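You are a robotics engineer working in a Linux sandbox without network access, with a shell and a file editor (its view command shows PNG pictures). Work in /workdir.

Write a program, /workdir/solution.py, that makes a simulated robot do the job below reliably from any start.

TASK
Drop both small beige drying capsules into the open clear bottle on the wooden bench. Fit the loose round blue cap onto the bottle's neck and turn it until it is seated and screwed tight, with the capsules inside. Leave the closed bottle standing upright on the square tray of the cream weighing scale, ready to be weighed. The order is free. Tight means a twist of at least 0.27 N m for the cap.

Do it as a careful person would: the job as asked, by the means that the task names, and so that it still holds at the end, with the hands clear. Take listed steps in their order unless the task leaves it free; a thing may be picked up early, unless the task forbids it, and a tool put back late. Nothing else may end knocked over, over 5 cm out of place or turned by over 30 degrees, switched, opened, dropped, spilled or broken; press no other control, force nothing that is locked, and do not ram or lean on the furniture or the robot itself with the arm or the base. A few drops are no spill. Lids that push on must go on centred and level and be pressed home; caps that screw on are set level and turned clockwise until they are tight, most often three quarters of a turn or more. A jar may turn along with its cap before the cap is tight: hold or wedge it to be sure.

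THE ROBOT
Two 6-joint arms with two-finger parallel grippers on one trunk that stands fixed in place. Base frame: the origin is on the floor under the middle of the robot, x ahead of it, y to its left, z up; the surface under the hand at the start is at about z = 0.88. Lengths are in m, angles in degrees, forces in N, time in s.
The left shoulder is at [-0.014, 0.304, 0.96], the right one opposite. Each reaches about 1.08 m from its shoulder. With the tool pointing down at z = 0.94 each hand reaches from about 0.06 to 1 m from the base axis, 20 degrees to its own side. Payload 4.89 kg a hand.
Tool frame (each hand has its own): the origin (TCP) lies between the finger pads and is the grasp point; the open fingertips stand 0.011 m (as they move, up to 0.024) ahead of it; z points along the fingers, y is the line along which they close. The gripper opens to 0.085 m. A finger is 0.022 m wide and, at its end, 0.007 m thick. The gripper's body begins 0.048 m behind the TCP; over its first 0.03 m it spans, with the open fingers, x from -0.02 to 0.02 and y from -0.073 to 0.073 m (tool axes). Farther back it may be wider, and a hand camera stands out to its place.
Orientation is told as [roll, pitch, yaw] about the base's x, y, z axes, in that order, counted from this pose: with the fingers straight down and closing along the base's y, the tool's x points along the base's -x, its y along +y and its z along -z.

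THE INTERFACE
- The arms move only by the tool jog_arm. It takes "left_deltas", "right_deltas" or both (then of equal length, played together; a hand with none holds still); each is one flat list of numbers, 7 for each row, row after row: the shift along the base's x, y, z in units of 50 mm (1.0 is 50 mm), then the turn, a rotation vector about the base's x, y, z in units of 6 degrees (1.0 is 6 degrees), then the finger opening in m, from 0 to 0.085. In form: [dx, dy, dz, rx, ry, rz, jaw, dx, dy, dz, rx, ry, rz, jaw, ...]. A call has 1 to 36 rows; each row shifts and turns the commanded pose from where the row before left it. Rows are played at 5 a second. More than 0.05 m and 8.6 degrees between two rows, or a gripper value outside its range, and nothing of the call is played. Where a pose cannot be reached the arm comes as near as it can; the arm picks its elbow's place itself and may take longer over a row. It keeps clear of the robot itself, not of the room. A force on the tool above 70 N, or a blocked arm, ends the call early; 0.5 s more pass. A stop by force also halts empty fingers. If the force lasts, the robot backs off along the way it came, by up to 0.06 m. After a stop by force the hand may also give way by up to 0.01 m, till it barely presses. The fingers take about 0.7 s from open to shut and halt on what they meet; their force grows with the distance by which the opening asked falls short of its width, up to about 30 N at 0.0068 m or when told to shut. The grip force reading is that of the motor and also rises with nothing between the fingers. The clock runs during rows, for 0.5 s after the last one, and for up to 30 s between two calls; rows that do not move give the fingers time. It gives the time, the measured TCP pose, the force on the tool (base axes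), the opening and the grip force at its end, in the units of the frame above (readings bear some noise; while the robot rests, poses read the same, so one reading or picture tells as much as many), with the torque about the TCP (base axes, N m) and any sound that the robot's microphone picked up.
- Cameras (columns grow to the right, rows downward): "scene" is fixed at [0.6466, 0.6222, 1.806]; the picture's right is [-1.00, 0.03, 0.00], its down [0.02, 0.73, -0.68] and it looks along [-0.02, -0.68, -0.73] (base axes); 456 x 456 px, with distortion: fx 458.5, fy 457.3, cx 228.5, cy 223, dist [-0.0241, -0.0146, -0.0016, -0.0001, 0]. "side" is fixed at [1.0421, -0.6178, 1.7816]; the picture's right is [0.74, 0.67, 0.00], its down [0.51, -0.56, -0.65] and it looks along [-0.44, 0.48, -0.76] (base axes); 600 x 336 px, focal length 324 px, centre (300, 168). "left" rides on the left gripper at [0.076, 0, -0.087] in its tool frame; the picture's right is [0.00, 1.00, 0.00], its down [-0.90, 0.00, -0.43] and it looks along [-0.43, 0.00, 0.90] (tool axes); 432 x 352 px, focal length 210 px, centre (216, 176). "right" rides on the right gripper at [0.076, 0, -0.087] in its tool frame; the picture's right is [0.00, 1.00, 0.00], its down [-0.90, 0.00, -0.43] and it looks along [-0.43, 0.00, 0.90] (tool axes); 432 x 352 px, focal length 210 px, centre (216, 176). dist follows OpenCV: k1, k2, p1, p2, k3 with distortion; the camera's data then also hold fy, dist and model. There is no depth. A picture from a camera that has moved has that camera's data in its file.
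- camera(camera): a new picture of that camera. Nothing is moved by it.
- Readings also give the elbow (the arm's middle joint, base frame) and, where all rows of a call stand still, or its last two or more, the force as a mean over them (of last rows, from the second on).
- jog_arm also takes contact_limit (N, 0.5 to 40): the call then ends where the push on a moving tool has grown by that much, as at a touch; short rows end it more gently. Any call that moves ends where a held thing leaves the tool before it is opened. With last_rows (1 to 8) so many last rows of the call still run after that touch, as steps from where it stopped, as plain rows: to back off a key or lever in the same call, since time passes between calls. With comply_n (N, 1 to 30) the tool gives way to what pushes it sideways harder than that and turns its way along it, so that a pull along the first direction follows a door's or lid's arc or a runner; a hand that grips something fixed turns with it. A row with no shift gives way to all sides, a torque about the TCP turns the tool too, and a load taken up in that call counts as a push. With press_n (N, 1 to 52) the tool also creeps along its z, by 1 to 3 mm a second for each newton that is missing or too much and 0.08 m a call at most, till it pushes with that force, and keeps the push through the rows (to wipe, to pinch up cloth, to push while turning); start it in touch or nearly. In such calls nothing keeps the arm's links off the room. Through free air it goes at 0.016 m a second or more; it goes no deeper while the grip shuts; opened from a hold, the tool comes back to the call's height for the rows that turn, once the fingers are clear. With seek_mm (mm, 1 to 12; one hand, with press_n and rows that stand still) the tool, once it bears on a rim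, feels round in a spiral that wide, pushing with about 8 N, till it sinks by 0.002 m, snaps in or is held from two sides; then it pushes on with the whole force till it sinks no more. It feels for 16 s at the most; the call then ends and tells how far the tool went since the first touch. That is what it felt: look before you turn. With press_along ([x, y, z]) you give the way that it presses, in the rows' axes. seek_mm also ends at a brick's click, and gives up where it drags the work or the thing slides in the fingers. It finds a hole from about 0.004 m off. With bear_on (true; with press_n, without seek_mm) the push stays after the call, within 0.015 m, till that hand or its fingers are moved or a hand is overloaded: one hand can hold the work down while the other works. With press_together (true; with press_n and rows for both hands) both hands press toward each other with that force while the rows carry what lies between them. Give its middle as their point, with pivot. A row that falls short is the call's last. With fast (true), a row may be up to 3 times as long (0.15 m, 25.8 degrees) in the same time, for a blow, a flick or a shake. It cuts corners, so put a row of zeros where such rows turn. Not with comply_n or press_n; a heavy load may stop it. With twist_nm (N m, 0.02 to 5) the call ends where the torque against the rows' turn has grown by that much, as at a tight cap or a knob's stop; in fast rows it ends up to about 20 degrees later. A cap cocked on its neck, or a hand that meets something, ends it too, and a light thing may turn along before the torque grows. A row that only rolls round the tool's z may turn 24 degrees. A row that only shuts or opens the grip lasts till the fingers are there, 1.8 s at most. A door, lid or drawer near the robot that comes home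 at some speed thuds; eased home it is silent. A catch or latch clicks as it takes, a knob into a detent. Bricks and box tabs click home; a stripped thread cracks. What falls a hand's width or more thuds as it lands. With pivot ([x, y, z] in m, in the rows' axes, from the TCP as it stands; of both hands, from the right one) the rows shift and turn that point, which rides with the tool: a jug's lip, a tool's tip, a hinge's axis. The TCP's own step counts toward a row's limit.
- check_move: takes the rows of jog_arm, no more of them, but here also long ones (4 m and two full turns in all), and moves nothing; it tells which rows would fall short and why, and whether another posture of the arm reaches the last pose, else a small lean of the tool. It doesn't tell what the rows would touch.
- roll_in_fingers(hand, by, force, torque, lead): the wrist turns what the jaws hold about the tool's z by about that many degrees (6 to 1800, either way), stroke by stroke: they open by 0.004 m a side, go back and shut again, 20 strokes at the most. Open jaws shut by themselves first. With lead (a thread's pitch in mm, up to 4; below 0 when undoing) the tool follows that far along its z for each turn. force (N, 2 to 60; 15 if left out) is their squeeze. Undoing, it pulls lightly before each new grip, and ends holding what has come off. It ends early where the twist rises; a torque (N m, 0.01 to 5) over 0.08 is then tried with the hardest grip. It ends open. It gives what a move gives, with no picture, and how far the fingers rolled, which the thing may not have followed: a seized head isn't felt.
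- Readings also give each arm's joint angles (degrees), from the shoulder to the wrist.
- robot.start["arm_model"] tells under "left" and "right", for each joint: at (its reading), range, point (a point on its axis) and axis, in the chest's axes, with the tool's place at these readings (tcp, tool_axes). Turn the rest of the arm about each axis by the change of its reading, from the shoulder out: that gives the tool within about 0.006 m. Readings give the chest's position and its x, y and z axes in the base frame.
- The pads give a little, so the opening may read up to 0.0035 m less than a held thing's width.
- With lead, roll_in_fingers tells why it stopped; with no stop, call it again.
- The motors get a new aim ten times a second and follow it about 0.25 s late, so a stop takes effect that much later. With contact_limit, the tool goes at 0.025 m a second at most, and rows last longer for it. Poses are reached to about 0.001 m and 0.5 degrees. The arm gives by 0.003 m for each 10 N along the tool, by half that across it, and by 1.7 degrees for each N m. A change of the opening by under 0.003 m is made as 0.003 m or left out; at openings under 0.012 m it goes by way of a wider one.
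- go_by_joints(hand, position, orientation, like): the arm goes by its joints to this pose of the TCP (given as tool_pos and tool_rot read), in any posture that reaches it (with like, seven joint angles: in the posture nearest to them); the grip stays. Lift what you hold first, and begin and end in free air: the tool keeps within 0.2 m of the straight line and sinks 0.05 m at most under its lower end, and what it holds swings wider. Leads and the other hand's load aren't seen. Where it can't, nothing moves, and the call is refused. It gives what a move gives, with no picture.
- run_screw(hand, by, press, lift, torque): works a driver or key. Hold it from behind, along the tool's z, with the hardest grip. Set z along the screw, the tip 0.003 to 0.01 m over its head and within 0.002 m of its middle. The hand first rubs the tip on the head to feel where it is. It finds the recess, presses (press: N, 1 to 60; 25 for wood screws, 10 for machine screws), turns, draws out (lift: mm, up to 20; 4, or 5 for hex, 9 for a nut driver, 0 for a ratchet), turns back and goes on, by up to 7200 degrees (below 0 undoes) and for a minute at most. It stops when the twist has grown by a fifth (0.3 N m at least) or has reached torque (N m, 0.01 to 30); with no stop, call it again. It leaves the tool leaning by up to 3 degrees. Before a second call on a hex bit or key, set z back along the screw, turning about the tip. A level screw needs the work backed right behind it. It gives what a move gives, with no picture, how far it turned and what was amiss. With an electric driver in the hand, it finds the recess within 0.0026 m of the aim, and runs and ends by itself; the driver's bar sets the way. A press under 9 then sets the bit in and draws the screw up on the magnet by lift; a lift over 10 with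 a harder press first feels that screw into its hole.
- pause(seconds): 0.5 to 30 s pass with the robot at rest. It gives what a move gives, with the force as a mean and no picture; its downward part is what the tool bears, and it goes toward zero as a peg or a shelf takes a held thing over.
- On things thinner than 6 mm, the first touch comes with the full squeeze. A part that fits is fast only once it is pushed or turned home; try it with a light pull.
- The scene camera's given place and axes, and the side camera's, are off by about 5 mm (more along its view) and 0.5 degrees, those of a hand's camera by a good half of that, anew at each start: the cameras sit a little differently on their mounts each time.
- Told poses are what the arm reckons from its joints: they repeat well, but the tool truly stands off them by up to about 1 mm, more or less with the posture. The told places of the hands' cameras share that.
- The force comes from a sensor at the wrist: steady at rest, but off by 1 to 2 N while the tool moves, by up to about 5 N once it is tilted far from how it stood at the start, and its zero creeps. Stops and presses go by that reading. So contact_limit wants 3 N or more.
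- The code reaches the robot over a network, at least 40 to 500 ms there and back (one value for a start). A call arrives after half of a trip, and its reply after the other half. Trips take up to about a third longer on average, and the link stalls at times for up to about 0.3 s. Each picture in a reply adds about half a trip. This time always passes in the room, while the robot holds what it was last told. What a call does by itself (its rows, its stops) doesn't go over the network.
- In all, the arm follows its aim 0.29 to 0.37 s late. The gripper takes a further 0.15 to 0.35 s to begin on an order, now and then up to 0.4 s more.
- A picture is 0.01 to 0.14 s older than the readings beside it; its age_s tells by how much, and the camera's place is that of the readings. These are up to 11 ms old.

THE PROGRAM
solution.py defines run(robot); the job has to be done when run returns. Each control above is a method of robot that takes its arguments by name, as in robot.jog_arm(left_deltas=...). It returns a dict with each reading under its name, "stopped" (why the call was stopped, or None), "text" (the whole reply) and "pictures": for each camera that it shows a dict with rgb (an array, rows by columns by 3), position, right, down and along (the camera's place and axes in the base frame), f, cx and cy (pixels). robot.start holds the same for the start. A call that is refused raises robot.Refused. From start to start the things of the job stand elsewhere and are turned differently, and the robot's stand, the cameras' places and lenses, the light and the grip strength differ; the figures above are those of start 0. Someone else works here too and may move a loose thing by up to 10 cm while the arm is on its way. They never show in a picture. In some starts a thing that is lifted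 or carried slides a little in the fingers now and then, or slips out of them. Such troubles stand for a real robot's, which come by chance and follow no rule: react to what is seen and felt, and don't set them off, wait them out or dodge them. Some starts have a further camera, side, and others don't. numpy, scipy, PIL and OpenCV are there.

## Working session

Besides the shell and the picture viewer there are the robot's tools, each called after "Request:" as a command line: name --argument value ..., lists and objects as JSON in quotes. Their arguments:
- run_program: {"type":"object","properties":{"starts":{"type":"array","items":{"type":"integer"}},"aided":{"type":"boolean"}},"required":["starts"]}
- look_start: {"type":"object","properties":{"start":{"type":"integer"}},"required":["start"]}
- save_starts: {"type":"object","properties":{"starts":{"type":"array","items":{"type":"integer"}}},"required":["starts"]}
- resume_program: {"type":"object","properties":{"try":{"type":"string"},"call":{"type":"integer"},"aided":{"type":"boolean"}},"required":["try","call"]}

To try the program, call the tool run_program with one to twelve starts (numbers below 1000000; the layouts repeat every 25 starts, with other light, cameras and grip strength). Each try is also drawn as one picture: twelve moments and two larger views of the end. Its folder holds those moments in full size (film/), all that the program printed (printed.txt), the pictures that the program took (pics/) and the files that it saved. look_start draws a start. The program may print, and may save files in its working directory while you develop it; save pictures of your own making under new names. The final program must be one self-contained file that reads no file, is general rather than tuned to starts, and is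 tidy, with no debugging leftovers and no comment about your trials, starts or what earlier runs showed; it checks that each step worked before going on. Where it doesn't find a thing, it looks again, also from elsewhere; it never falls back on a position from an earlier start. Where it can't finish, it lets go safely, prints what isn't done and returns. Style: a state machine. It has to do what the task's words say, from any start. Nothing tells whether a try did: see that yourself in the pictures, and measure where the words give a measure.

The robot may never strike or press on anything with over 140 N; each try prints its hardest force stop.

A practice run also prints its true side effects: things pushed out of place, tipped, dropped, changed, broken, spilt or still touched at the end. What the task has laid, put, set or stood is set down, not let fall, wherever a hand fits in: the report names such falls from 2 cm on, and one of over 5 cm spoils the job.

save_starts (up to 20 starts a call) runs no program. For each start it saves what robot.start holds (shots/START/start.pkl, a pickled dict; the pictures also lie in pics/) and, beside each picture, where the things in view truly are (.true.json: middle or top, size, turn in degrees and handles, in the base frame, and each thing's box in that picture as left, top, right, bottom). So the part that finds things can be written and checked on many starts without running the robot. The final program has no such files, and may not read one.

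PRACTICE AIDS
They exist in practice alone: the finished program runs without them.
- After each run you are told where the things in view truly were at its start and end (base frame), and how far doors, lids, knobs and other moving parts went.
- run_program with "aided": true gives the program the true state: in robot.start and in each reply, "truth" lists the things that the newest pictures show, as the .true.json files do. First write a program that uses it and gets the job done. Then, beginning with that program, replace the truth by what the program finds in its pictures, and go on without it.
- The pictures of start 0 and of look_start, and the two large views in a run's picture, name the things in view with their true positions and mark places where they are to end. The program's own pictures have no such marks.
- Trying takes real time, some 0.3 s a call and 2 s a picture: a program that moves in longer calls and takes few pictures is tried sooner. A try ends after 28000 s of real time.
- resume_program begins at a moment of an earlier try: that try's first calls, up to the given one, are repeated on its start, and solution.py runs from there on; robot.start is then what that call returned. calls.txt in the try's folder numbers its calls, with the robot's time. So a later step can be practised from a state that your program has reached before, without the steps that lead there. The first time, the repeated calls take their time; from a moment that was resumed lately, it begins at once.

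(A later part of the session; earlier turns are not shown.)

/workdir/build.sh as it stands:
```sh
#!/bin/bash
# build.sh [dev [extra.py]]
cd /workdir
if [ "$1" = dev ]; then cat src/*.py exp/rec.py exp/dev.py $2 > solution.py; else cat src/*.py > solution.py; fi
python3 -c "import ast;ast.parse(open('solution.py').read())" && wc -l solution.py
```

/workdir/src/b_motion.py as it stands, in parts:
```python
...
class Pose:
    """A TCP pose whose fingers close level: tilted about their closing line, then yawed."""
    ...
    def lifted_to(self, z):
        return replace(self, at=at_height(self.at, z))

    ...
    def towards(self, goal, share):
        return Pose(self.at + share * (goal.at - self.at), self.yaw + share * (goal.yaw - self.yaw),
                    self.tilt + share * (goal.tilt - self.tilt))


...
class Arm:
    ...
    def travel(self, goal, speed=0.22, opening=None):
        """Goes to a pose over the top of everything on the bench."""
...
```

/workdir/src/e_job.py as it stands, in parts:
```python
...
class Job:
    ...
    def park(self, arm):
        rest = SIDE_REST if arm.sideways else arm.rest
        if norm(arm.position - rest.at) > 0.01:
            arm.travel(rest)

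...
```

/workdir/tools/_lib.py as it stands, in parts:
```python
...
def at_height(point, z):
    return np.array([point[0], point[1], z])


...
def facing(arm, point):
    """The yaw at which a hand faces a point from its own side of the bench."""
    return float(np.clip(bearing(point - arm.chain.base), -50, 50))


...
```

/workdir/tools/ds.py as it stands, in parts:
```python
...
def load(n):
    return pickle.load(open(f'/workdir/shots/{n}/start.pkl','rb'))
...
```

```bash
cd /workdir && sed -n 380,730p src/e_job.py; cat exp/rec.py exp/dev.py exp/e8.py
```

```text
        """The top of the closed bottle near where it stood, or None."""
        for bottle in self.see(BOTTLE, view, *around(self.bottle, reach)):
            if bottle.upright:
                return Circle(at_height(bottle.at, MOUTH_Z), CAP_R, 1.0, view)
        return None

    def sight_bottle(self, arm, yaw=None):
        """Looks at the mouth, or the cap on it, from just above, following it if it has moved."""
        self.use(arm)
        for turn in (0, 0, 45, -45, 0):
            pose = vantage(arm, self.bottle, (facing(arm, self.bottle) if yaw is None else yaw) + turn)
            if pose is None:
                continue
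            arm.travel(pose, 0.15 if arm.load else 0.22)
            view, is_open = arm.eye.look(), self.closure is Closure.OFF
            top = next(iter(see_mouths(view, *around(self.bottle, 0.14))), None) if is_open else self.see_closed_top(view, 0.14)
            if top:
                moved, self.bottle = apart(top.at, self.bottle), top.at
                if moved < 0.012 and (arm.eye.calibrated or not is_open):
                    return top
                if moved < 0.012:
                    self.calibrate(arm, top)
        self.last_seen, self.bottle = self.bottle, None
        raise Trouble("the bottle is no longer where it was")

    def calibrate(self, arm, ring):
        """Finds how the hand's camera sits on its mount, by looking at the mouth from several sides."""
        rings, ahead = [ring], facing(arm, self.bottle)

        def towards(side):
            poses = (vantage(arm, self.bottle, ahead + share * (side - ahead)) for share in (1, 0.7, 0.4))
            return next(filter(None, poses), None)

        slanting = vantage(arm, self.bottle, ahead, looks=((-15, 34), (-30, 42)))
        for pose in filter(None, (towards(-90), slanting, towards(90))):
            arm.travel(pose)
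            rings += see_mouths(arm.eye.look(), *around(self.bottle, 0.012))[:1]
        mouth = arm.eye.calibrate(rings) if len(rings) > 1 else None
        if mouth is not None:
            self.bottle = mouth

    def check_mouth(self, arm):
        """Makes sure that the bottle has not been moved; the hand may hide much of its top."""
        view = arm.eye.look()
        top = trace_ring(view, self.bottle) if self.closure is Closure.OFF else self.see_closed_top(view, 0.03)
        if not top or top.quality < 0.38 or apart(top.at, self.bottle) > 0.004:
            raise Trouble("the bottle is no longer where it was")

    def inspect(self, arm, thing):
        """Looks at a loose thing from straight above, from other sides too if it does not show."""
        self.use(arm)
        self.forget(thing)
        self.last_seen = thing.at
        for turn in (0, 60, -60, 0):
            pose = vantage(arm, thing.at, facing(arm, thing.at) + turn, max(CLEAR_Z, thing.at[2] + 0.09))
            if pose is None:
                continue
            arm.travel(pose, opening=thing.kind.opening)
            seen = self.spot(arm, thing)
            if seen and apart(seen.at, thing.at) < 0.03:
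                self.remember(seen)
                return seen
            thing = seen or thing
        raise Trouble("it is no longer where it was")

    def spot(self, arm, thing, like=None):
        """A thing as the hand's camera now shows it, near where it was, or None."""
        seen = self.see(thing.kind, arm.eye.look(), *around(thing.at, 0.12), like)
        return min(seen, key=lambda other: apart(other.at, thing.at), default=None)

    def follow_cap(self, view):
        """Measures where the held cap now is, as it may have slid in the fingers."""
        arm = self.left
        cap = see_cap_near(view, arm.load_at)
        if cap:
            arm.load.place = arm.axes.T @ (cap.at - arm.position)
        return arm.load_at

    def follow_bottle(self):
        """Measures by its cap where the held bottle's foot now is, as it may have slid in the fingers."""
        arm = self.right
        cap = see_cap_near(arm.eye.look(), arm.load_at + CAP_TIGHT * UP)
        if cap:
            arm.load.place = arm.axes.T @ (at_height(arm.load_at, cap.at[2] - CAP_TIGHT) - arm.position)
        return arm.load_at

    # ------------------------------------------------------------ choosing

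    def choose_arm(self, state, thing, cost):
        """The better of the arms that reach a thing; the other one takes turns with it if the step keeps failing."""
        def reaches(arm):
            poses = [Pose(thing.at, facing(arm, thing.at), tilt) for tilt in (0, -30)]
            return any(arm.reaches(pose, pose.lifted_to(CLEAR_Z)) for pose in poses)

        able = sorted(list(filter(reaches, self.arms)) or self.arms, key=cost)
        return able[self.troubles[state] // 2 % len(able)]

    def workable(self, mouth):
        """Whether the right hand can hold a bottle that stands there, and the left one turn its cap."""
        turning = [Pose(at_height(mouth, z) + 0.02 * heading(yaw), yaw)
                   for z in (MOUTH_Z, CLEAR_Z) for yaw in (-90, 90)]
        return self.left.reaches(*turning) and len(side_grasps(self.right, mouth)) >= 6

    def loose_posts(self):
        return np.reshape([thing.post for thing in self.things], (-1, 4))

    def own_posts(self):
        """The job's things on the bench, and the hand that holds the bottle, as posts."""
        posts = [] if self.bottle is None else bottle_posts(self.bottle)
        if self.holding_bottle:
            posts += hand_posts(self.right.pose, self.right.width)
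        return np.vstack([self.loose_posts(), np.reshape(posts, (-1, 4))])

    def plan_pick(self, arm, thing):
        """The grasp that leaves most room round the hand."""
        kind, posts, clutter = thing.kind, self.own_posts(), self.clutter.posts(thing.middle, 0.2)
        if thing.upright:
            tilts = feeding_tilts(arm, self.bottle) if kind is CAPSULE else [0]
            grasps = top_grasps(arm, thing.at + kind.rise * UP, tilts)
        else:
            grasps = fallen_grasps(arm, thing)

        def merit(pose):
            room = min(clearance(pose, kind.opening, posts), 0.015)
            room += 0.4 * min(clearance(pose, kind.opening, clutter), 0.01)
            strain = 2e-4 * abs(pose.tilt) + 2e-5 * abs(pose.yaw - facing(arm, thing.at))
            return room - strain - 0.01 * (self.failed_near(pose) + from_its_foot(pose, thing))

        for pose in sorted(grasps, key=merit, reverse=True):
            if clearance(pose, kind.opening, posts) > 0.001 and arm.reaches(pose, pose.lifted_to(CLEAR_Z)):
                return pose
        self.bottle_in_way = self.bottle is not None and apart(thing.at, self.bottle) < 0.14
        self.remember(thing)
        raise Trouble("the hand cannot get at it")

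    def plan_hold(self):
        """The side grasp that is easiest on the arm and keeps off the cap and the clutter."""
        posts = np.vstack([self.clutter.posts(self.bottle, 0.4), self.loose_posts()])

        def cost(option):
            grasp, strain = option
            room = min(clearance(grasp.backed(back), WIDE, posts) for back in (0, STAND_OFF / 2, STAND_OFF))
            merit = 5000 * min(room, 0.008) + 2000 * min(self.room_for_cap(grasp), 0.01)
            return strain + 40 * self.failed_near(grasp) - merit

        options = side_grasps(self.right, self.bottle)
        if not options:
            raise Trouble("the right hand cannot get at it")
        return min(options, key=cost)[0]

    def room_for_cap(self, hold):
        """The room that a hold on the bottle leaves for the other hand at the cap."""
        cap = self.known(CAP)
        return clearance(hold, WIDE, [(*cap.at[:2], 0.05, CLEAR_Z)] if cap else [])

    def failed_near(self, pose):
        return sum(norm(pose.at - failed.at) < 0.02 and abs(pose.yaw - failed.yaw) < 20
                   for failed in self.failed_grasps)

    def free_places(self, near, room, things):
        """Places in the middle of the bench with room round them, and more round the job's things; the nearest first."""
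        posts = np.vstack([self.clutter.posts(near, 1.0), things + [0, 0, 0.06, 0]])
        places = level_grid((0.36, -0.12), (0.63, 0.25), BENCH_Z, 0.02).reshape(-1, 3)
        return sorted(places, key=lambda place: apart(place, near) + 30 * max(0.0, room - gap(place, posts)))

    def place_for_bottle(self):
        """A free place where the bottle can be worked on, and how far it has to be lifted on the way."""
        places = self.free_places(self.bottle, BOTTLE_R + 0.035, self.loose_posts())
        spot = next((place for place in places if self.workable(at_height(place, MOUTH_Z))), None)
        if spot is None:
            raise Trouble("there is no free place for it")
        posts = np.vstack([self.clutter.posts(self.bottle, 1.0), self.loose_posts()])
        way = np.linspace(self.bottle[:2], spot[:2], 30)
        in_the_way = np.linalg.norm(way[:, None] - posts[:, :2], axis=2).min(axis=0) < BOTTLE_R + 0.008 + posts[:, 2]
        return spot, posts[in_the_way, 3].max(initial=BENCH_Z) - BENCH_Z + 0.015

    def place_for_fallen(self, arm, thing, grasp):
        """The pose in which a hand sets a fallen thing down, and the height of the thing's middle then."""
        kind, turning = thing.kind, not from_its_foot(grasp, thing)
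        stands = turning and thing.lying
        below = kind.height / 2 if stands else kind.radius
        room = 0.035 + (kind.radius if stands else kind.height / 2)
        for place in self.free_places(thing.middle, room, self.own_posts())[:80]:
            middle, posts = place + below * UP, np.vstack([self.clutter.posts(place, 0.35), self.own_posts()])
            if stands and kind is BOTTLE and not self.workable(at_height(place, MOUTH_Z)):
                continue
            for yaw in facing(arm, place) + np.array([0, 20, -20, 40, -40, 60, -60]):
                down = Pose(middle, yaw, kind.lean + 90 * turning).backed(kind.lead)
                again = fallen_grasp(arm, kind, middle, yaw + 180 * (not turning))
                roomy = min(clearance(pose, kind.opening, posts) for pose in (down, again)) > 0.006
                if roomy and arm.reaches(down, again, down.lifted_to(CLEAR_Z), again.lifted_to(CLEAR_Z)):
                    return down, below
        raise Trouble("there is no free place for it")

    # ------------------------------------------------------------ handling

    def park(self, arm):
        rest = SIDE_REST if arm.sideways else arm.rest
        if norm(arm.position - rest.at) > 0.01:
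            arm.travel(rest)

    def use(self, arm):
        """Readies an arm for work from above, with the other one out of its way or at the bottle."""
        other = self.left if arm is self.right else self.right
        if not (other is self.right and self.holding_bottle):
            self.park(other)
        if arm.sideways:
            self.park(arm)
            arm.swing(replace(SIDE_REST, yaw=0, tilt=0))

    def close_in(self, arm, goal):
        """Goes the last stretch to a grasp slowly, ready to stop at a touch."""
        if arm.feel(goal.at - arm.position, 5, 0.005):
            self.failed_grasps.append(goal)
            raise Trouble("the hand touched something on the way")

    def pick(self, arm, thing):
        """Takes a loose thing from above, after a last look from just over it; returns how it lay and the grasp."""
        kind = thing.kind
        for _ in range(4):
            self.forget(thing)
            self.last_seen = thing.middle
            grasp = self.plan_pick(arm, thing)
            over = grasp.shifted((0.025 + max(kind.radius, 0.02)) * UP)
            if thing.upright:
                arm.travel(over)
            else:
                arm.travel(over.lifted_to(max(CLEAR_Z, over.at[2])))
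                self.close_in(arm, over)
            seen = thing if thing.lying and kind is CAPSULE else self.spot(arm, thing, thing)
            if seen is None:
                break
            if apart(seen.middle, thing.middle) < 0.004 + 0.004 * seen.lying and seen.axis @ thing.axis > 0.99:
                self.close_in(arm, grasp.shifted(seen.middle - thing.middle))
                arm.take(kind, 2 * kind.radius, seen.middle, grasp.tilt, kind.radius if seen.lying else kind.height / 2)
                self.things = [known for known in self.things if kind is CAPSULE or known.kind is not kind]
                return seen, grasp
            thing = seen
        raise Trouble("it is no longer where it was")

    def pick_upright(self, arm, thing):
        thing = self.inspect(arm, thing)
        if not thing.upright:
            raise Trouble("it has fallen over")
        self.pick(arm, thing)

    def regrip_cap(self):
        """Takes the cap on the neck afresh, squarely and with the wrist wound back."""
        arm = self.left
        grasp = Pose(at_height(self.bottle, min(arm.position[2], BENCH_Z + CAP_SET + PAD_AHEAD)), 90)
        if arm.load:
            arm.release(0.057)
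            arm.move(grasp)
        else:
            arm.travel(grasp.shifted(0.04 * UP), opening=CAP.opening)
            self.close_in(arm, grasp)
        arm.take(CAP, 2 * CAP_R, grasp.at - PAD_AHEAD * UP, 0, CAP_H / 2)

    def set_down(self, arm, floor):
        """Lowers a load onto a surface and lets go once that bears it."""
        height = arm.load_at[2] - arm.load.below - floor
        if height > 0.025:
            arm.move(arm.pose.shifted((0.024 - height) * UP), 0.08)
        if not arm.feel(-0.06 * UP, 4, 0.002):
            raise Trouble("nothing bears it")
        self.last_seen = arm.load_at
        arm.release(arm.load.kind.opening)

    def let_go_of_bottle(self):
        if self.holding_bottle:
            self.park(self.left)
            self.right.release(WIDE)
            self.withdraw(self.right)

    def withdraw(self, arm):
        """Takes a hand up and out of the way of the things on the bench."""
        if arm.sideways and arm.position[2] < SIDE_CLEAR_Z - 0.01:
            back = [arm.pose.backed(distance) for distance in (STAND_OFF, 0.04, 0.0)]
            arm.move(next(filter(arm.reaches, back), arm.pose), 0.1)
            arm.move(arm.pose.lifted_to(SIDE_CLEAR_Z))
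        elif arm.position[2] < CLEAR_Z - 0.005:
            arm.move(arm.pose.lifted_to(CLEAR_Z), 0.15)

    # ------------------------------------------------------------ when things go wrong

    def recover(self, state, trouble):
        """Brings the hands back into free air. What they hold is set down if it keeps giving trouble."""
        afresh = state in (State.STAND_UP, State.SHIFT_BOTTLE) or self.troubles[state] % 2 == 0
        for _ in range(3):
            if isinstance(trouble, Slipped):
                self.lose(trouble)
            try:
                self.left.call("pause", seconds=2)
                for arm in self.arms:
                    at_bottle = arm.load and (arm.sideways or self.closure is Closure.LOOSE)
                    if not arm.load:
                        arm.grip(WIDE if arm.sideways else max(arm.opening, CAP.opening))
                    elif afresh and not at_bottle:
                        self.put_away(arm)
                    if not at_bottle:
                        self.withdraw(arm)
                return
            except Trouble as further:
                trouble = further

    def lose(self, slip):
        self.last_seen = slip.where
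        if slip.kind is BOTTLE:
            self.bottle = None
        if slip.kind is CAPSULE and self.bottle is not None and apart(slip.where, self.bottle) < 0.05:
            self.perhaps_inside += 1

    def put_away(self, arm):
        """Sets what a hand holds down on the bench: the bottle where it was taken, else at a free place."""
        kind = arm.load.kind
        if kind is CAP and self.closure is not Closure.OFF:
            arm.release(CAP.opening)
            return
        if arm.load_at[2] - arm.load.below > BENCH_Z + 0.005:
            if kind is BOTTLE and self.bottle is not None:
                spot = at_height(self.bottle, arm.load_at[2])
                arm.move(arm.bearing_load(spot, arm.pose.yaw), 0.12)
            else:
                self.withdraw(arm)
                self.let_go_of_bottle()
                self.use(arm)
                spot = self.free_places(arm.position, 0.035 + kind.height / 2, self.own_posts())[0]
                arm.travel(arm.bearing_load(spot, facing(arm, spot)).lifted_to(CLEAR_Z), 0.15)
        self.set_down(arm, BENCH_Z)

    def give_up(self):
        """Sets down what the hands hold, takes them clear and tells what is left to do."""
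        for arm in self.arms:
            try:
                if arm.load:
                    self.put_away(arm)
                self.withdraw(arm)
                self.park(arm)
            except Trouble as trouble:
                print(f"Could not clear the {arm.name} hand: {trouble}.")
        undone = [f"{2 - self.inside} of the capsules did not get into the bottle"] * (self.inside < 2)
        undone += [self.closure.value] * (self.closure is not Closure.TIGHT)
        print("Not done: " + "; ".join(undone + ["the bottle does not stand on the tray"]) + ".")


def run(robot):
    Job(robot).run()


class Recorder:
    """Development only: logs every call."""
    def __init__(self, robot):
        self._r, self.start, self.Refused, self.log, self.tag = robot, robot.start, robot.Refused, [], ''
        self._add('start', {}, robot.start)
    def _add(self, name, kw, rep):
        self.log.append(dict(call=name, tag=self.tag, kw={k: (v if not k.endswith('deltas') else np.reshape(v, (-1, 7))) for k, v in kw.items()},
                             rep={k: (v if k != 'pictures' else {c: {a: b for a, b in p.items() if a != 'rgb'} for c, p in v.items()}) for k, v in rep.items()}))
    def __getattr__(self, name):
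        def call(**kw):
            try:
                rep = getattr(self._r, name)(**kw)
            except self.Refused as e:
                self._add(name, kw, {'refused': str(e)})
                raise
            self._add(name, kw, rep)
            return rep
        return call
    def save(self):
        import pickle
        pickle.dump(self.log, open('rec.pkl', 'wb'))


def run(robot):
    import time, sys
    rec = Recorder(robot)
    job = Job(rec)
    inner = job.next_state
    rec.states = []
    def tagged(state):
        method = getattr(job, state.name.lower())
        def call():
            rec.states.append(state.name.lower())
            return method()
        setattr(job, state.name.lower(), call)
    for state in State:
        if state is not State.DONE:
            tagged(state)
    add = rec._add
    def _add(name, kw, rep):
        f, names = sys._getframe(), []
        while f:
            if isinstance(f.f_locals.get('self'), Job): names.append(f.f_code.co_name)
            f = f.f_back
        rec.tag = '/'.join(reversed(names[:-1]))
        add(name, kw, rep)
        rec.log[-1]['job'] = dict(bottle=job.bottle, off={a.name: a.eye.offset.copy() for a in job.arms},
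                                  load={a.name: a.load and dict(place=a.load.place.copy(), tilt=a.load.tilt) for a in job.arms}, inside=job.inside, tray=job.tray)
    rec._add = _add
    try:
        DEV(job) if 'DEV' in globals() else job.run()
    finally:
        rec.save()
        print(' '.join(s[:4] + s[s.find('_'):][:5] * ('_' in s) for s in rec.states), 'cpu %.0f' % time.process_time())


DROP_KINDS = (CAPSULE, CAP, BOTTLE)


def DEV(job):
    """lets each kind go once in mid-carry"""
    rng = np.random.default_rng(int(abs(job.left.position.sum()) * 1e5))
    todo = {CAPSULE: rng.integers(0, 2), CAP: rng.integers(0, 2), BOTTLE: rng.integers(0, 3)}
    todo = {k: v for k, v in todo.items() if k in DROP_KINDS}
    plain = Arm.move

    def move(arm, goal, speed=0.22, opening=None):
        kind = arm.load and arm.load.kind
        if kind in todo and (kind is not BOTTLE or arm.sideways) and norm(goal.at - arm.position) > 0.04:
            todo[kind] -= 1
            if todo[kind] < 0:
                del todo[kind]
                start = arm.pose
                share = rng.uniform(0.3, 0.9)
                there = start.towards(goal, share)
                plain(arm, replace(there, tilt=there.tilt - rng.uniform(0, 14 if kind is BOTTLE else 40)), speed)
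                arm.load, arm.opening = None, WIDE
                way = (goal.at - start.at) / norm(goal.at - start.at)
                arm.play([(way * 0.006, np.zeros(3))] * 3)
                print('DROP', kind.name, arm.position.round(2))
                raise Slipped(kind, arm.position)
        return plain(arm, goal, speed, opening)

    Arm.move = move
    job.run()
```

```bash
cd /workdir && ls runs runs/014* && cat tools/tl.py tools/tr.py tools/rd.py tools/vw.py tools/edit.py
```

```text
runs:
003_start0
004_start0
005_start0
006_start0
007_start1
007_start16
007_start18
007_start19
007_start2
007_start21
007_start22
007_start23
007_start3
007_start4
007_start5
007_start6
008_start23
008_start7
009_start10
009_start11
009_start12
009_start13
009_start14
009_start15
009_start17
009_start20
009_start24
009_start29
009_start8
009_start9
010_start1
010_start10
010_start14
010_start2
010_start5
010_start6
011_start20
012_start12
012_start3
012_start8
012_start9
013_start0
013_start1
013_start2
013_start4
013_start5
013_start6
014_start1
014_start10
014_start4
014_start5
014_start6
014_start7

runs/014_start1:
calls.txt
film
film.png
pics
printed.txt
rec.pkl
solution.py

runs/014_start10:
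calls.txt
film
film.png
pics
printed.txt
rec.pkl
solution.py

runs/014_start4:
calls.txt
film
film.png
pics
printed.txt
rec.pkl
solution.py

runs/014_start5:
calls.txt
film
film.png
pics
printed.txt
rec.pkl
solution.py

runs/014_start6:
calls.txt
film
film.png
pics
printed.txt
rec.pkl
solution.py

runs/014_start7:
calls.txt
film
film.png
pics
printed.txt
rec.pkl
solution.py
"""tl.py RUN TAGPREFIX[,..] : timeline of calls"""
import sys,pickle,numpy as np
np.set_printoptions(precision=1,suppress=True,linewidth=220)
log=pickle.load(open(f'/workdir/runs/{sys.argv[1]}/rec.pkl','rb'))
sel=sys.argv[2].split(',') if len(sys.argv)>2 else ['']
rd=dict(log[0]['rep'])
for i,e in enumerate(log[1:],1):
    r=e['rep']; rd.update(r)
    if sel[0][:1].isdigit():
        if not int(sel[0])<=i<=int(sel[1]): continue
    elif not any(e['tag'].startswith(s) for s in sel): continue
    kw=e['kw']; h=kw.get('camera') or kw.get('hand') or ('left' if 'left_deltas' in kw else 'right')
    opt={k:v for k,v in kw.items() if not k.endswith('deltas') and k not in('camera','pivot','hand','like','position','orientation')}
    ld=e.get('job',{}).get('load',{}).get(h)
    if e['call']=='camera':
        T=[(t['name'][:7],np.array(t['centre'])*1e3) for t in r.get('truth',[]) if t['name'] in('cap','sample bottle') or 'desic' in t['name'] or 'capsul' in t['name']]
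        print(i,e['tag'][-34:],'CAM',h[0],*[f'{n}{c}' for n,c in T])
    else:
        print(i,e['tag'][-34:],h[0],opt or '',np.array(rd[h+'_tool_pos'])*1e3,np.array(rd[h+'_tool_rot']),'w%.1f'%(rd[h+'_grip_width']*1e3),'F',np.array(rd[h+'_contact_force']),'Tz%.2f'%rd[h+'_torque'][2],ld['place']*1e3 if ld else '',(r.get('stopped') or r.get('refused') or '')[:90])
"""tr.py RUN [n] : the calls just before each recover"""
import sys,pickle,subprocess
log=pickle.load(open(f'/workdir/runs/{sys.argv[1]}/rec.pkl','rb'))
n=int(sys.argv[2]) if len(sys.argv)>2 else 2
L={int(l.split()[0]):l for l in subprocess.run(['python3','/workdir/tools/tl.py',sys.argv[1],'1,9999'],capture_output=True,text=True).stdout.splitlines() if l.split()[0].isdigit()}
for i,e in enumerate(log):
    if e['call']=='pause' and e['tag']=='recover' and 'w85.' not in L[i-1][:0]:
        for k in range(i-n,i): print(L[k][:190])
        print()
"""Recorded pictures with tags, tool poses and truth."""
import pickle, glob, os, sys, json, numpy as np, cv2
sys.path.insert(0,'/workdir/tools')
from mont import montage
def lib(*parts):
    src=''.join(open(f'/workdir/src/{p}').read() for p in sorted(os.listdir('/workdir/src')) if p.endswith('.py') and (not parts or p[0] in parts))
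    open('/workdir/tools/_lib.py','w').write(src)
    import importlib, _lib
    return importlib.reload(_lib)
def runs(pat='007_*'):
    return sorted(glob.glob(f'/workdir/runs/{pat}'),key=lambda d:(d.split('/')[-1][:3],int(d.split('start')[-1])))
def shots(d):
    log=pickle.load(open(d+'/rec.pkl','rb'))
    fs=[f for f in sorted(glob.glob(d+'/pics/*.png')) if not os.path.basename(f).startswith('000')]
    rd=dict(log[0]['rep']); out=[]; k=0; known={}
    for cam,p in log[0]['rep']['pictures'].items():
        out.append(dict(tag='start',cam=cam,pic=dict(p),file=f'{d}/pics/000_{cam}.png',rd=dict(rd),truth=rd.get('truth',[]),run=d))
    for e in log[1:]:
        if e['call']=='camera':
            cam=e['kw']['camera']
            if k>=len(fs): break
            f=fs[k]; k+=1
            assert f.endswith(cam+'.png'),(f,cam)
            out.append(dict(tag=e['tag'],cam=cam,pic=dict(e['rep']['pictures'][cam]),file=f,rd=dict(rd),truth=e['rep'].get('truth',[]),run=d))
        else: rd.update(e['rep'])
    for s in out:
        s['name']=d.split('start')[-1]+':'+os.path.basename(s['file'])[:5]
    return out
def rgb(s):
    if 'rgb' not in s['pic']: s['pic']['rgb']=cv2.imread(s['file'])[...,::-1].copy()
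    return s['pic']['rgb']
def things(s,name):
    return [t for t in s['truth'] if t['name']==name]
def allshots(tags=None,pat='007_*',cam=None):
    return [s for d in runs(pat) for s in shots(d) if (tags is None or s['tag'] in tags) and (cam is None or s['cam']==cam)]
from rd import *
S=lib()
_wood={}
def view(s,off=np.zeros(3),gap=None):
    rgb(s); h=s['cam']; r,t,y=s['rd'][h+'_tool_rot']
    if gap is None: gap=s['rd'][h+'_grip_width'] if abs(s['rd'][h+'_gripper_force'])<8 else 0
    v=S.View(s['pic'],np.array(s['rd'][h+'_tool_pos']),S.tool_axes(y,t,r),off,gap)
    key=(s['run'],h)
    if key not in _wood:
        s0=[x for x in shots(s['run']) if x['cam']==h][0]; rgb(s0); r,t,y=s0['rd'][h+'_tool_rot']
        v0=S.View(s0['pic'],np.array(s0['rd'][h+'_tool_pos']),S.tool_axes(y,t,r),off,0)
        b=S.level_grid(S.WORK_LOW+0.1,S.WORK_HIGH-0.1,S.BENCH_Z,0.004); _wood[key]=np.median(v0.sample(v0.colours,b)[v0.shows(b)],axis=0)
    v.wood=_wood[key]
    return v
def track(ss):
    """carry the last known truth along"""
    known={}
    for s in ss:
        for n in ('sample bottle','cap','counting scale dish'):
            t=things(s,n)
            if t: known[n]=t[0]
        s['known']=dict(known)
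    return ss
def everything(pat='007_*'):
    return [s for d in runs(pat) for s in track(shots(d)) if s['cam'] in('left','right')]
def edit(p,*pairs):
    p='/workdir/src/'+p; s=open(p).read()
    for a,b in pairs:
        assert s.count(a)==1,(s.count(a),a)
        s=s.replace(a,b)
    open(p,'w').write(s)
```

```bash
cd /workdir && python3 - <<'E'
import pickle,numpy as np,glob
np.set_printoptions(precision=1,suppress=True,linewidth=200)
for run in ['007_start6','010_start6','013_start6','014_start6']:
    log=pickle.load(open(f'runs/{run}/rec.pkl','rb'))
    rd=dict(log[0]['rep'])
    for i,e in enumerate(log[1:],1):
        prev=dict(rd); rd.update(e['rep'])
        t=e['rep'].get('text','')
        if 'short' in t or 'clear of' in t or 'reach' in t:
            h='left' if 'left_deltas' in e['kw'] else 'right'
            print(run,i,e.get('tag'),h,np.array(prev[h+'_tool_pos'])*1e3,np.array(rd[h+'_tool_pos'])*1e3,rd[h+'_tool_rot'],rd[h+'_joint angles'])
            print('    ',t[:400].replace('\n',' | '))
E
```

```text
010_start6 55  right [ 279.6 -396.4 1079.7] [ 271.1 -386.7 1080. ] [0.0, -5.1, 23.0] [-36.6, -53.1, 0.0, 128.1, 77.6, 85.6, -59.5]
     time_s: 110.9 | left_tool_pos: [0.361, 0.4992, 1.2011] | left_tool_rot: [0.2, -0.1, -0.3] | left_contact_force: [0.6, 0.0, -0.9] | left_torque: [-0.02, 0.08, 0.0] | left_grip_width: 0.0502 | left_gripper_force: 0.1 | left_joint angles: [-40.2, -27.7, 0.0, 101.9, 74.5, 90.0, -40.5] | left_elbow: [-0.086, 0.2868, 1.336] | right_tool_pos: [0.2711, -0.3867, 1.08] | right_tool_rot: [0.0, -5.1, 23.0] | right_contact_force: [
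013_start6 34 drop_capsule/sight_bottle right [ 278.4 -372.7  913.8] [ 278.8 -372.5  946.9] [-0.1, -9.1, 12.4] [-34.0, -58.7, 0.0, 149.6, 97.3, 83.5, -46.0]
     time_s: 63.9 | left_tool_pos: [0.3599, 0.5001, 1.2003] | left_tool_rot: [-0.3, -0.1, 0.0] | left_contact_force: [0.9, 0.5, 0.0] | left_torque: [-0.07, 0.16, -0.02] | left_grip_width: 0.0851 | left_gripper_force: 0.1 | left_joint angles: [-40.8, -27.7, 0.0, 102.0, 74.2, 89.7, -40.8] | left_elbow: [-0.0851, 0.286, 1.336] | right_tool_pos: [0.2788, -0.3725, 0.9469] | right_tool_rot: [-0.1, -9.1, 12.4] | right_contact_forc
014_start6 31 pick_capsule/pick_upright/pick left [ 278.  -372.7 1080.3] [ 277.  -371.5  968.9] [0.0, -0.4, -50.0] [65.3, 48.4, 0.0, 46.3, 95.0, 90.1, 15.3]
     time_s: 63.9 | left_tool_pos: [0.277, -0.3715, 0.9689] | left_tool_rot: [0.0, -0.4, -50.0] | left_contact_force: [0.9, 0.0, 0.1] | left_torque: [-0.01, 0.16, -0.01] | left_grip_width: 0.0452 | left_gripper_force: 0.0 | left_joint angles: [65.3, 48.4, 0.0, 46.3, 95.0, 90.1, 15.3] | left_elbow: [0.1858, 0.1278, 1.2421] | left hand out of reach, approached as far as the arm can: row 5 (row 5: the arm would meet the ot
014_start6 141 pick_capsule/pick_upright/pick left [ 277.3 -372.7 1079.9] [ 278.3 -372.1  964.5] [-0.2, 0.1, -50.3] [65.1, 48.9, 0.0, 46.0, 94.8, 89.8, 14.8]
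     time_s: 307.4 | left_tool_pos: [0.2783, -0.3721, 0.9645] | left_tool_rot: [-0.2, 0.1, -50.3] | left_contact_force: [1.8, 0.1, -0.2] | left_torque: [-0.05, 0.27, -0.03] | left_grip_width: 0.0452 | left_gripper_force: 0.1 | left_joint angles: [65.1, 48.9, 0.0, 46.0, 94.8, 89.8, 14.8] | left_elbow: [0.1881, 0.127, 1.2398] | left hand out of reach, approached as far as the arm can: row 5 (row 5: the arm would meet the 
014_start6 143 pick_capsule/pick_upright/pick/close_in left [ 278.3 -372.1  964.5] [ 278.3 -372.   964.8] [-0.2, 0.1, -50.3] [65.1, 48.8, 0.0, 46.0, 94.8, 89.8, 14.8]
     time_s: 308.6 | left_tool_pos: [0.2783, -0.372, 0.9648] | left_tool_rot: [-0.2, 0.1, -50.3] | left_contact_force: [1.8, 0.0, 0.2] | left_torque: [-0.02, 0.27, -0.02] | left_grip_width: 0.0452 | left_gripper_force: 0.1 | left_joint angles: [65.1, 48.8, 0.0, 46.0, 94.8, 89.8, 14.8] | left_elbow: [0.1881, 0.127, 1.2398] | left hand out of reach, approached as far as the arm can: row 1 (row 1: the arm would meet the ot
014_start6 165 pick_capsule/pick_upright/pick left [ 277.5 -372.1 1080.4] [ 277.6 -372.8  967.1] [0.0, -0.1, -50.1] [65.3, 48.9, 0.0, 45.6, 94.5, 90.0, 15.1]
     time_s: 353.8 | left_tool_pos: [0.2776, -0.3728, 0.9671] | left_tool_rot: [0.0, -0.1, -50.1] | left_contact_force: [0.9, -0.5, 0.1] | left_torque: [0.08, 0.15, 0.01] | left_grip_width: 0.0452 | left_gripper_force: 0.0 | left_joint angles: [65.3, 48.9, 0.0, 45.6, 94.5, 90.0, 15.1] | left_elbow: [0.188, 0.1261, 1.2402] | left hand out of reach, approached as far as the arm can: row 5 (row 5: the arm would meet the ot
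014_start6 185 pick_capsule/pick_upright/pick left [ 277.4 -372.4 1080.4] [ 278.  -372.3  967.5] [-0.1, -0.1, -50.0] [65.2, 48.8, 0.0, 45.7, 94.6, 89.9, 15.2]
     time_s: 395.7 | left_tool_pos: [0.278, -0.3723, 0.9675] | left_tool_rot: [-0.1, -0.1, -50.0] | left_contact_force: [0.3, -0.5, 0.0] | left_torque: [0.07, 0.07, 0.0] | left_grip_width: 0.0452 | left_gripper_force: 0.1 | left_joint angles: [65.2, 48.8, 0.0, 45.7, 94.6, 89.9, 15.2] | left_elbow: [0.1881, 0.127, 1.2401] | left hand out of reach, approached as far as the arm can: row 5 (row 5: the arm would meet the oth
```

```bash
cd /workdir && python3 - <<'E'
import pickle,numpy as np,glob,re
np.set_printoptions(precision=1,suppress=True,linewidth=200)
for d in sorted(glob.glob('runs/0*')):
    try: log=pickle.load(open(f'{d}/rec.pkl','rb'))
    except Exception: continue
    rd=dict(log[0]['rep'])
    for i,e in enumerate(log[1:],1):
        prev=dict(rd); rd.update(e['rep'])
        t=e['rep'].get('text','')
        m=[l for l in t.split('\n') if 'out of reach' in l or 'would meet' in l]
        if m:
            h='left' if 'left_deltas' in e['kw'] else 'right'
            print(d[5:],i,(e.get('tag') or '')[-30:],h,np.array(prev[h+'_tool_pos'])*1e3,np.array(rd[h+'_tool_pos'])*1e3,rd[h+'_tool_rot'],np.array(rd[h+'_joint angles']), m[0][50:200])
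log=pickle.load(open('runs/014_start6/rec.pkl','rb'))
print(log[0]['rep']['arm_model']['right'])
E
```

```text
007_start23 62 flipped right [ 499.8 -300.  1159.5] [ 386.5 -258.4 1140.2] [0.2, 78.3, -162.6] [-38.9 -51.4   0.  132.9 -28.9 -35.6 -16.9] arm can: row 5 (row 5: the arm would meet the robot's body; short by 0.022 m and 0.0 degrees)
010_start6 55  right [ 279.6 -396.4 1079.7] [ 271.1 -386.7 1080. ] [0.0, -5.1, 23.0] [-36.6 -53.1   0.  128.1  77.6  85.6 -59.5] arm can: row 10 (row 10: the arm would meet the robot's body; short by 0.002 m and 7.0 degrees)
013_start6 34 drop_capsule/sight_bottle right [ 278.4 -372.7  913.8] [ 278.8 -372.5  946.9] [-0.1, -9.1, 12.4] [-34.  -58.7   0.  149.6  97.3  83.5 -46. ] arm can: row 3 (row 3: the arm would meet the robot's body; short by 0.013 m and 4.0 degrees)
014_start4 161 recover/put_away left [ 618.9  214.6 1078.4] [ 626.8  214.  1079.7] [0.3, 58.9, -19.7] [10.5 64.1  0.   4.4  9.9 98.2 -4.8] rm can: row 2 (row 2: joint 3 at its end (1 is at the shoulder); short by 0.008 m and 1.0 degrees)
014_start4 163 recover/put_away left [ 626.9  214.  1079.5] [ 627.1  215.2 1078.3] [-0.2, 59.3, -19.7] [10.2 65.7  0.   1.4  8.1 97.9 -4.9] rm can: row 1 (row 1: joint 3 at its end (1 is at the shoulder); short by 0.004 m and 0.0 degrees)
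014_start4 165 recover/put_away left [ 627.1  215.1 1078.5] [ 627.1  215.1 1078.5] [-0.2, 59.2, -19.7] [10.3 65.6  0.   1.5  8.2 97.9 -4.9] rm can: row 1 (row 1: joint 3 at its end (1 is at the shoulder); short by 0.004 m and 0.0 degrees)
014_start6 31 pick_capsule/pick_upright/pick left [ 278.  -372.7 1080.3] [ 277.  -371.5  968.9] [0.0, -0.4, -50.0] [65.3 48.4  0.  46.3 95.  90.1 15.3] rm can: row 5 (row 5: the arm would meet the other arm; short by 0.01 m and 0.0 degrees)
014_start6 141 pick_capsule/pick_upright/pick left [ 277.3 -372.7 1079.9] [ 278.3 -372.1  964.5] [-0.2, 0.1, -50.3] [65.1 48.9  0.  46.  94.8 89.8 14.8] rm can: row 5 (row 5: the arm would meet the other arm; short by 0.006 m and 0.0 degrees)
014_start6 143 ule/pick_upright/pick/close_in left [ 278.3 -372.1  964.5] [ 278.3 -372.   964.8] [-0.2, 0.1, -50.3] [65.1 48.8  0.  46.  94.8 89.8 14.8] rm can: row 1 (row 1: the arm would meet the other arm; short by 0.005 m and 0.0 degrees)
014_start6 165 pick_capsule/pick_upright/pick left [ 277.5 -372.1 1080.4] [ 277.6 -372.8  967.1] [0.0, -0.1, -50.1] [65.3 48.9  0.  45.6 94.5 90.  15.1] rm can: row 5 (row 5: the arm would meet the other arm; short by 0.009 m and 0.0 degrees)
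014_start6 185 pick_capsule/pick_upright/pick left [ 277.4 -372.4 1080.4] [ 278.  -372.3  967.5] [-0.1, -0.1, -50.0] [65.2 48.8  0.  45.7 94.6 89.9 15.2] rm can: row 5 (row 5: the arm would meet the other arm; short by 0.009 m and 0.0 degrees)
{'at': [14.38, -6.85, 0.0, 79.22, 72.38, 90.0, 14.4], 'range': [[-170.0, 170.0], [-95.0, 112.0], [0.0, 0.0], [2.0, 164.0], [-66.0, 273.0], [-170.0, 170.0], [-175.0, 175.0]], 'point': [[0.06, -0.42, 0.0], [0.0257, -0.2863, 0.0], [0.0257, -0.2863, 0.0], [0.0092, -0.4258, 0.422], [0.3711, -0.333, 0.5406], [0.3395, -0.21, 0.5406], [0.4364, -0.1852, 0.4407]], 'axis': [[0.0, 0.0, 1.0], [-0.2483, 0.9687, 0.0], [0.0, 0.0, 0.0], [-0.2483, 0.9687, 0.0], [0.2483, -0.9687, 0.0], [-0.9687, -0.2483, -0.0001], [0.0001, 0.0001, -1.0]], 'slides': [False, False, False, False, False, False, False], 'tcp': [0.4364, -0.1851, 0.2986], 'tool_axes': [[-1.0, 0.0004, -0.0001], [0.0004, 1.0, 0.0001], [0.0001, 0.0001, -1.0]]}
```

```bash
cd /workdir && cat > exp/e9.py <<'E'


def DEV(job):
    import pickle
    rng = np.random.default_rng(1)
    out = []
    for arm in job.arms:
        other = job.left if arm is job.right else job.right
        job.park(other)
        side = -1 if arm is job.right else 1
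        arm.travel(Pose(np.array([0.42, -0.25 if side < 0 else 0.1, 1.1])))
        for k in range(260):
            if side < 0 or k % 2:
                at = np.array([rng.uniform(0.17, 0.40), side * rng.uniform(-0.05, 0.52), 0.0])
            else:
                at = np.array([rng.uniform(0.17, 0.45), -side * rng.uniform(0.0, 0.5), 0.0])
            if side < 0 and k % 4 == 0:
                at[1] = rng.uniform(0.0, 0.45)
            yaw, tilt = facing(arm, at) + rng.uniform(-165, 165), rng.choice([0, 0, -15, -30])
            z = rng.choice([0.915, 0.99, 1.08])
            goal = Pose(at_height(at, z), yaw, tilt)
            start = arm.pose
            mid = start.towards(goal.lifted_to(1.08), 0.5)
            rows, p, a = [], arm.position, arm.axes
            for pose in (mid, goal.lifted_to(1.08), goal):
                rows += [*((pose.at - p) / 0.05), *(Rotation.from_matrix(pose.axes @ a.T).as_rotvec(degrees=True) / 6), 0.06]
                p, a = pose.at, pose.axes
            try:
                r = arm.robot.check_move(**{arm.name + "_deltas": rows})
                t = r["text"]
                if k < 2: print(r.keys(), t)
            except arm.robot.Refused as e:
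                t = 'REFUSED ' + str(e)
            out.append((arm.name, goal.at, yaw, tilt, t))
    pickle.dump(out, open('chk.pkl', 'wb'))
E
./build.sh dev exp/e9.py
```

```text
1786 solution.py
```

Request:
run_program --starts '[6]' --aided true

```text
start 6: the program ran to its end; ended at 75 s after 524 calls; force stops 0; side effects: none; picture: runs/015_start6/film.png
truly, at the start (base frame, m): desiccant capsule middle [0.278, -0.373, 0.895], turned 77.0 degrees; sample bottle middle [0.37, 0.018, 0.948], turned 33.0 degrees; desiccant capsule middle [0.314, 0.14, 0.895], turned 105.0 degrees; counting scale dish top [0.87, -0.17, 0.975], turned -90.0 degrees; hex bolt middle [0.48, -0.174, 0.887], turned -89.0 degrees; large nut middle [0.492, -0.097, 0.888], turned -96.0 degrees; hex bolt middle [0.518, -0.307, 0.887], turned -91.0 degrees; large nut middle [0.582, -0.096, 0.888], turned -97.0 degrees; hex bolt middle [0.603, -0.174, 0.887], turned -83.0 degrees; hex bolt middle [0.569, -0.307, 0.887], turned -96.0 degrees; large nut middle [0.583, -0.05, 0.888], turned -96.0 degrees; counting scale zero button middle [0.705, -0.195, 0.93], slid to -0.0 (shut 0.0, open 0.004); cap middle [0.43, 0.134, 0.893], turned -90.0 degrees; counting scale piece dial middle [0.698, -0.258, 0.922], turned to 0.0 degrees (shut 0.0, open 180.0); large nut middle [0.629, -0.051, 0.888], turned -86.0 degrees
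truly, at the end (base frame, m): desiccant capsule middle [0.278, -0.373, 0.895], turned 77.0 degrees; sample bottle middle [0.37, 0.018, 0.948], turned 33.0 degrees; desiccant capsule middle [0.314, 0.14, 0.895], turned 105.0 degrees; counting scale dish top [0.87, -0.17, 0.975], turned -90.0 degrees; hex bolt middle [0.48, -0.174, 0.887], turned -89.0 degrees; hex bolt middle [0.518, -0.307, 0.887], turned -91.0 degrees; hex bolt middle [0.569, -0.307, 0.887], turned -96.0 degrees; large nut middle [0.492, -0.097, 0.888], turned -96.0 degrees; hex bolt middle [0.603, -0.174, 0.887], turned -83.0 degrees; large nut middle [0.582, -0.096, 0.888], turned -97.0 degrees; battery pack middle [0.58, -0.43, 0.909], turned -90.0 degrees; counting scale piece dial middle [0.698, -0.258, 0.922], turned to 0.0 degrees (shut 0.0, open 180.0); large nut middle [0.583, -0.05, 0.888], turned -96.0 degrees; counting scale zero button middle [0.705, -0.195, 0.93], slid to -0.0 (shut 0.0, open 0.004); dowel collar steel dowel middle [0.55, 0.58, 0.917], slid to 0.0 (shut 0.0, open 0.013); square nut blank middle [0.5, 0.43, 0.885], turned -90.0 degrees
truly, parts that move: counting scale zero button slides from 0 (shut) to 4 (open) mm: -0 at the start, -0 to -0 on the way, -0 at the end; counting scale piece dial turns from 0 (shut) to 180 (open) degrees: 0 at the start, 0 to 0 on the way, 0 at the end; fitting bench second drawer slides from 0 (shut) to 370 (open) mm: 0 at the start, 0 to 0 on the way, 0 at the end; dowel collar steel dowel slides from 0 (shut) to 13 (open) mm: 0 at the start, 0 to 0 on the way, 0 at the end; bush housing bronze bush slides from 0 (shut) to 17 (open) mm: 0 at the start, 0 to 0 on the way, 0 at the end
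dict_keys(['stopped', 'text', 'left hand would fall short', 'truth', 'pictures']) left hand would fall short: row 2, 3 (row 2: joint 3 at its end (1 is at the shoulder); short by 0.072 m and 21.0 degrees; no clear posture reaches the last pose from here)
dict_keys(['stopped', 'text', 'every row is in reach', 'truth', 'pictures']) every row is in reach
dict_keys(['stopped', 'text', 'right hand would fall short', 'truth', 'pictures']) right hand would fall short: row 2, 3 (row 2: joint 3 at its end (1 is at the shoulder); short by 0.056 m and 1.0 degrees; no clear posture reaches the last pose from here; it does with the tool turned by [29.0, 6.0, 0.0] degrees about the base axes)
dict_keys(['stopped', 'text', 'every row is in reach', 'truth', 'pictures']) every row is in reach
 cpu 3
```

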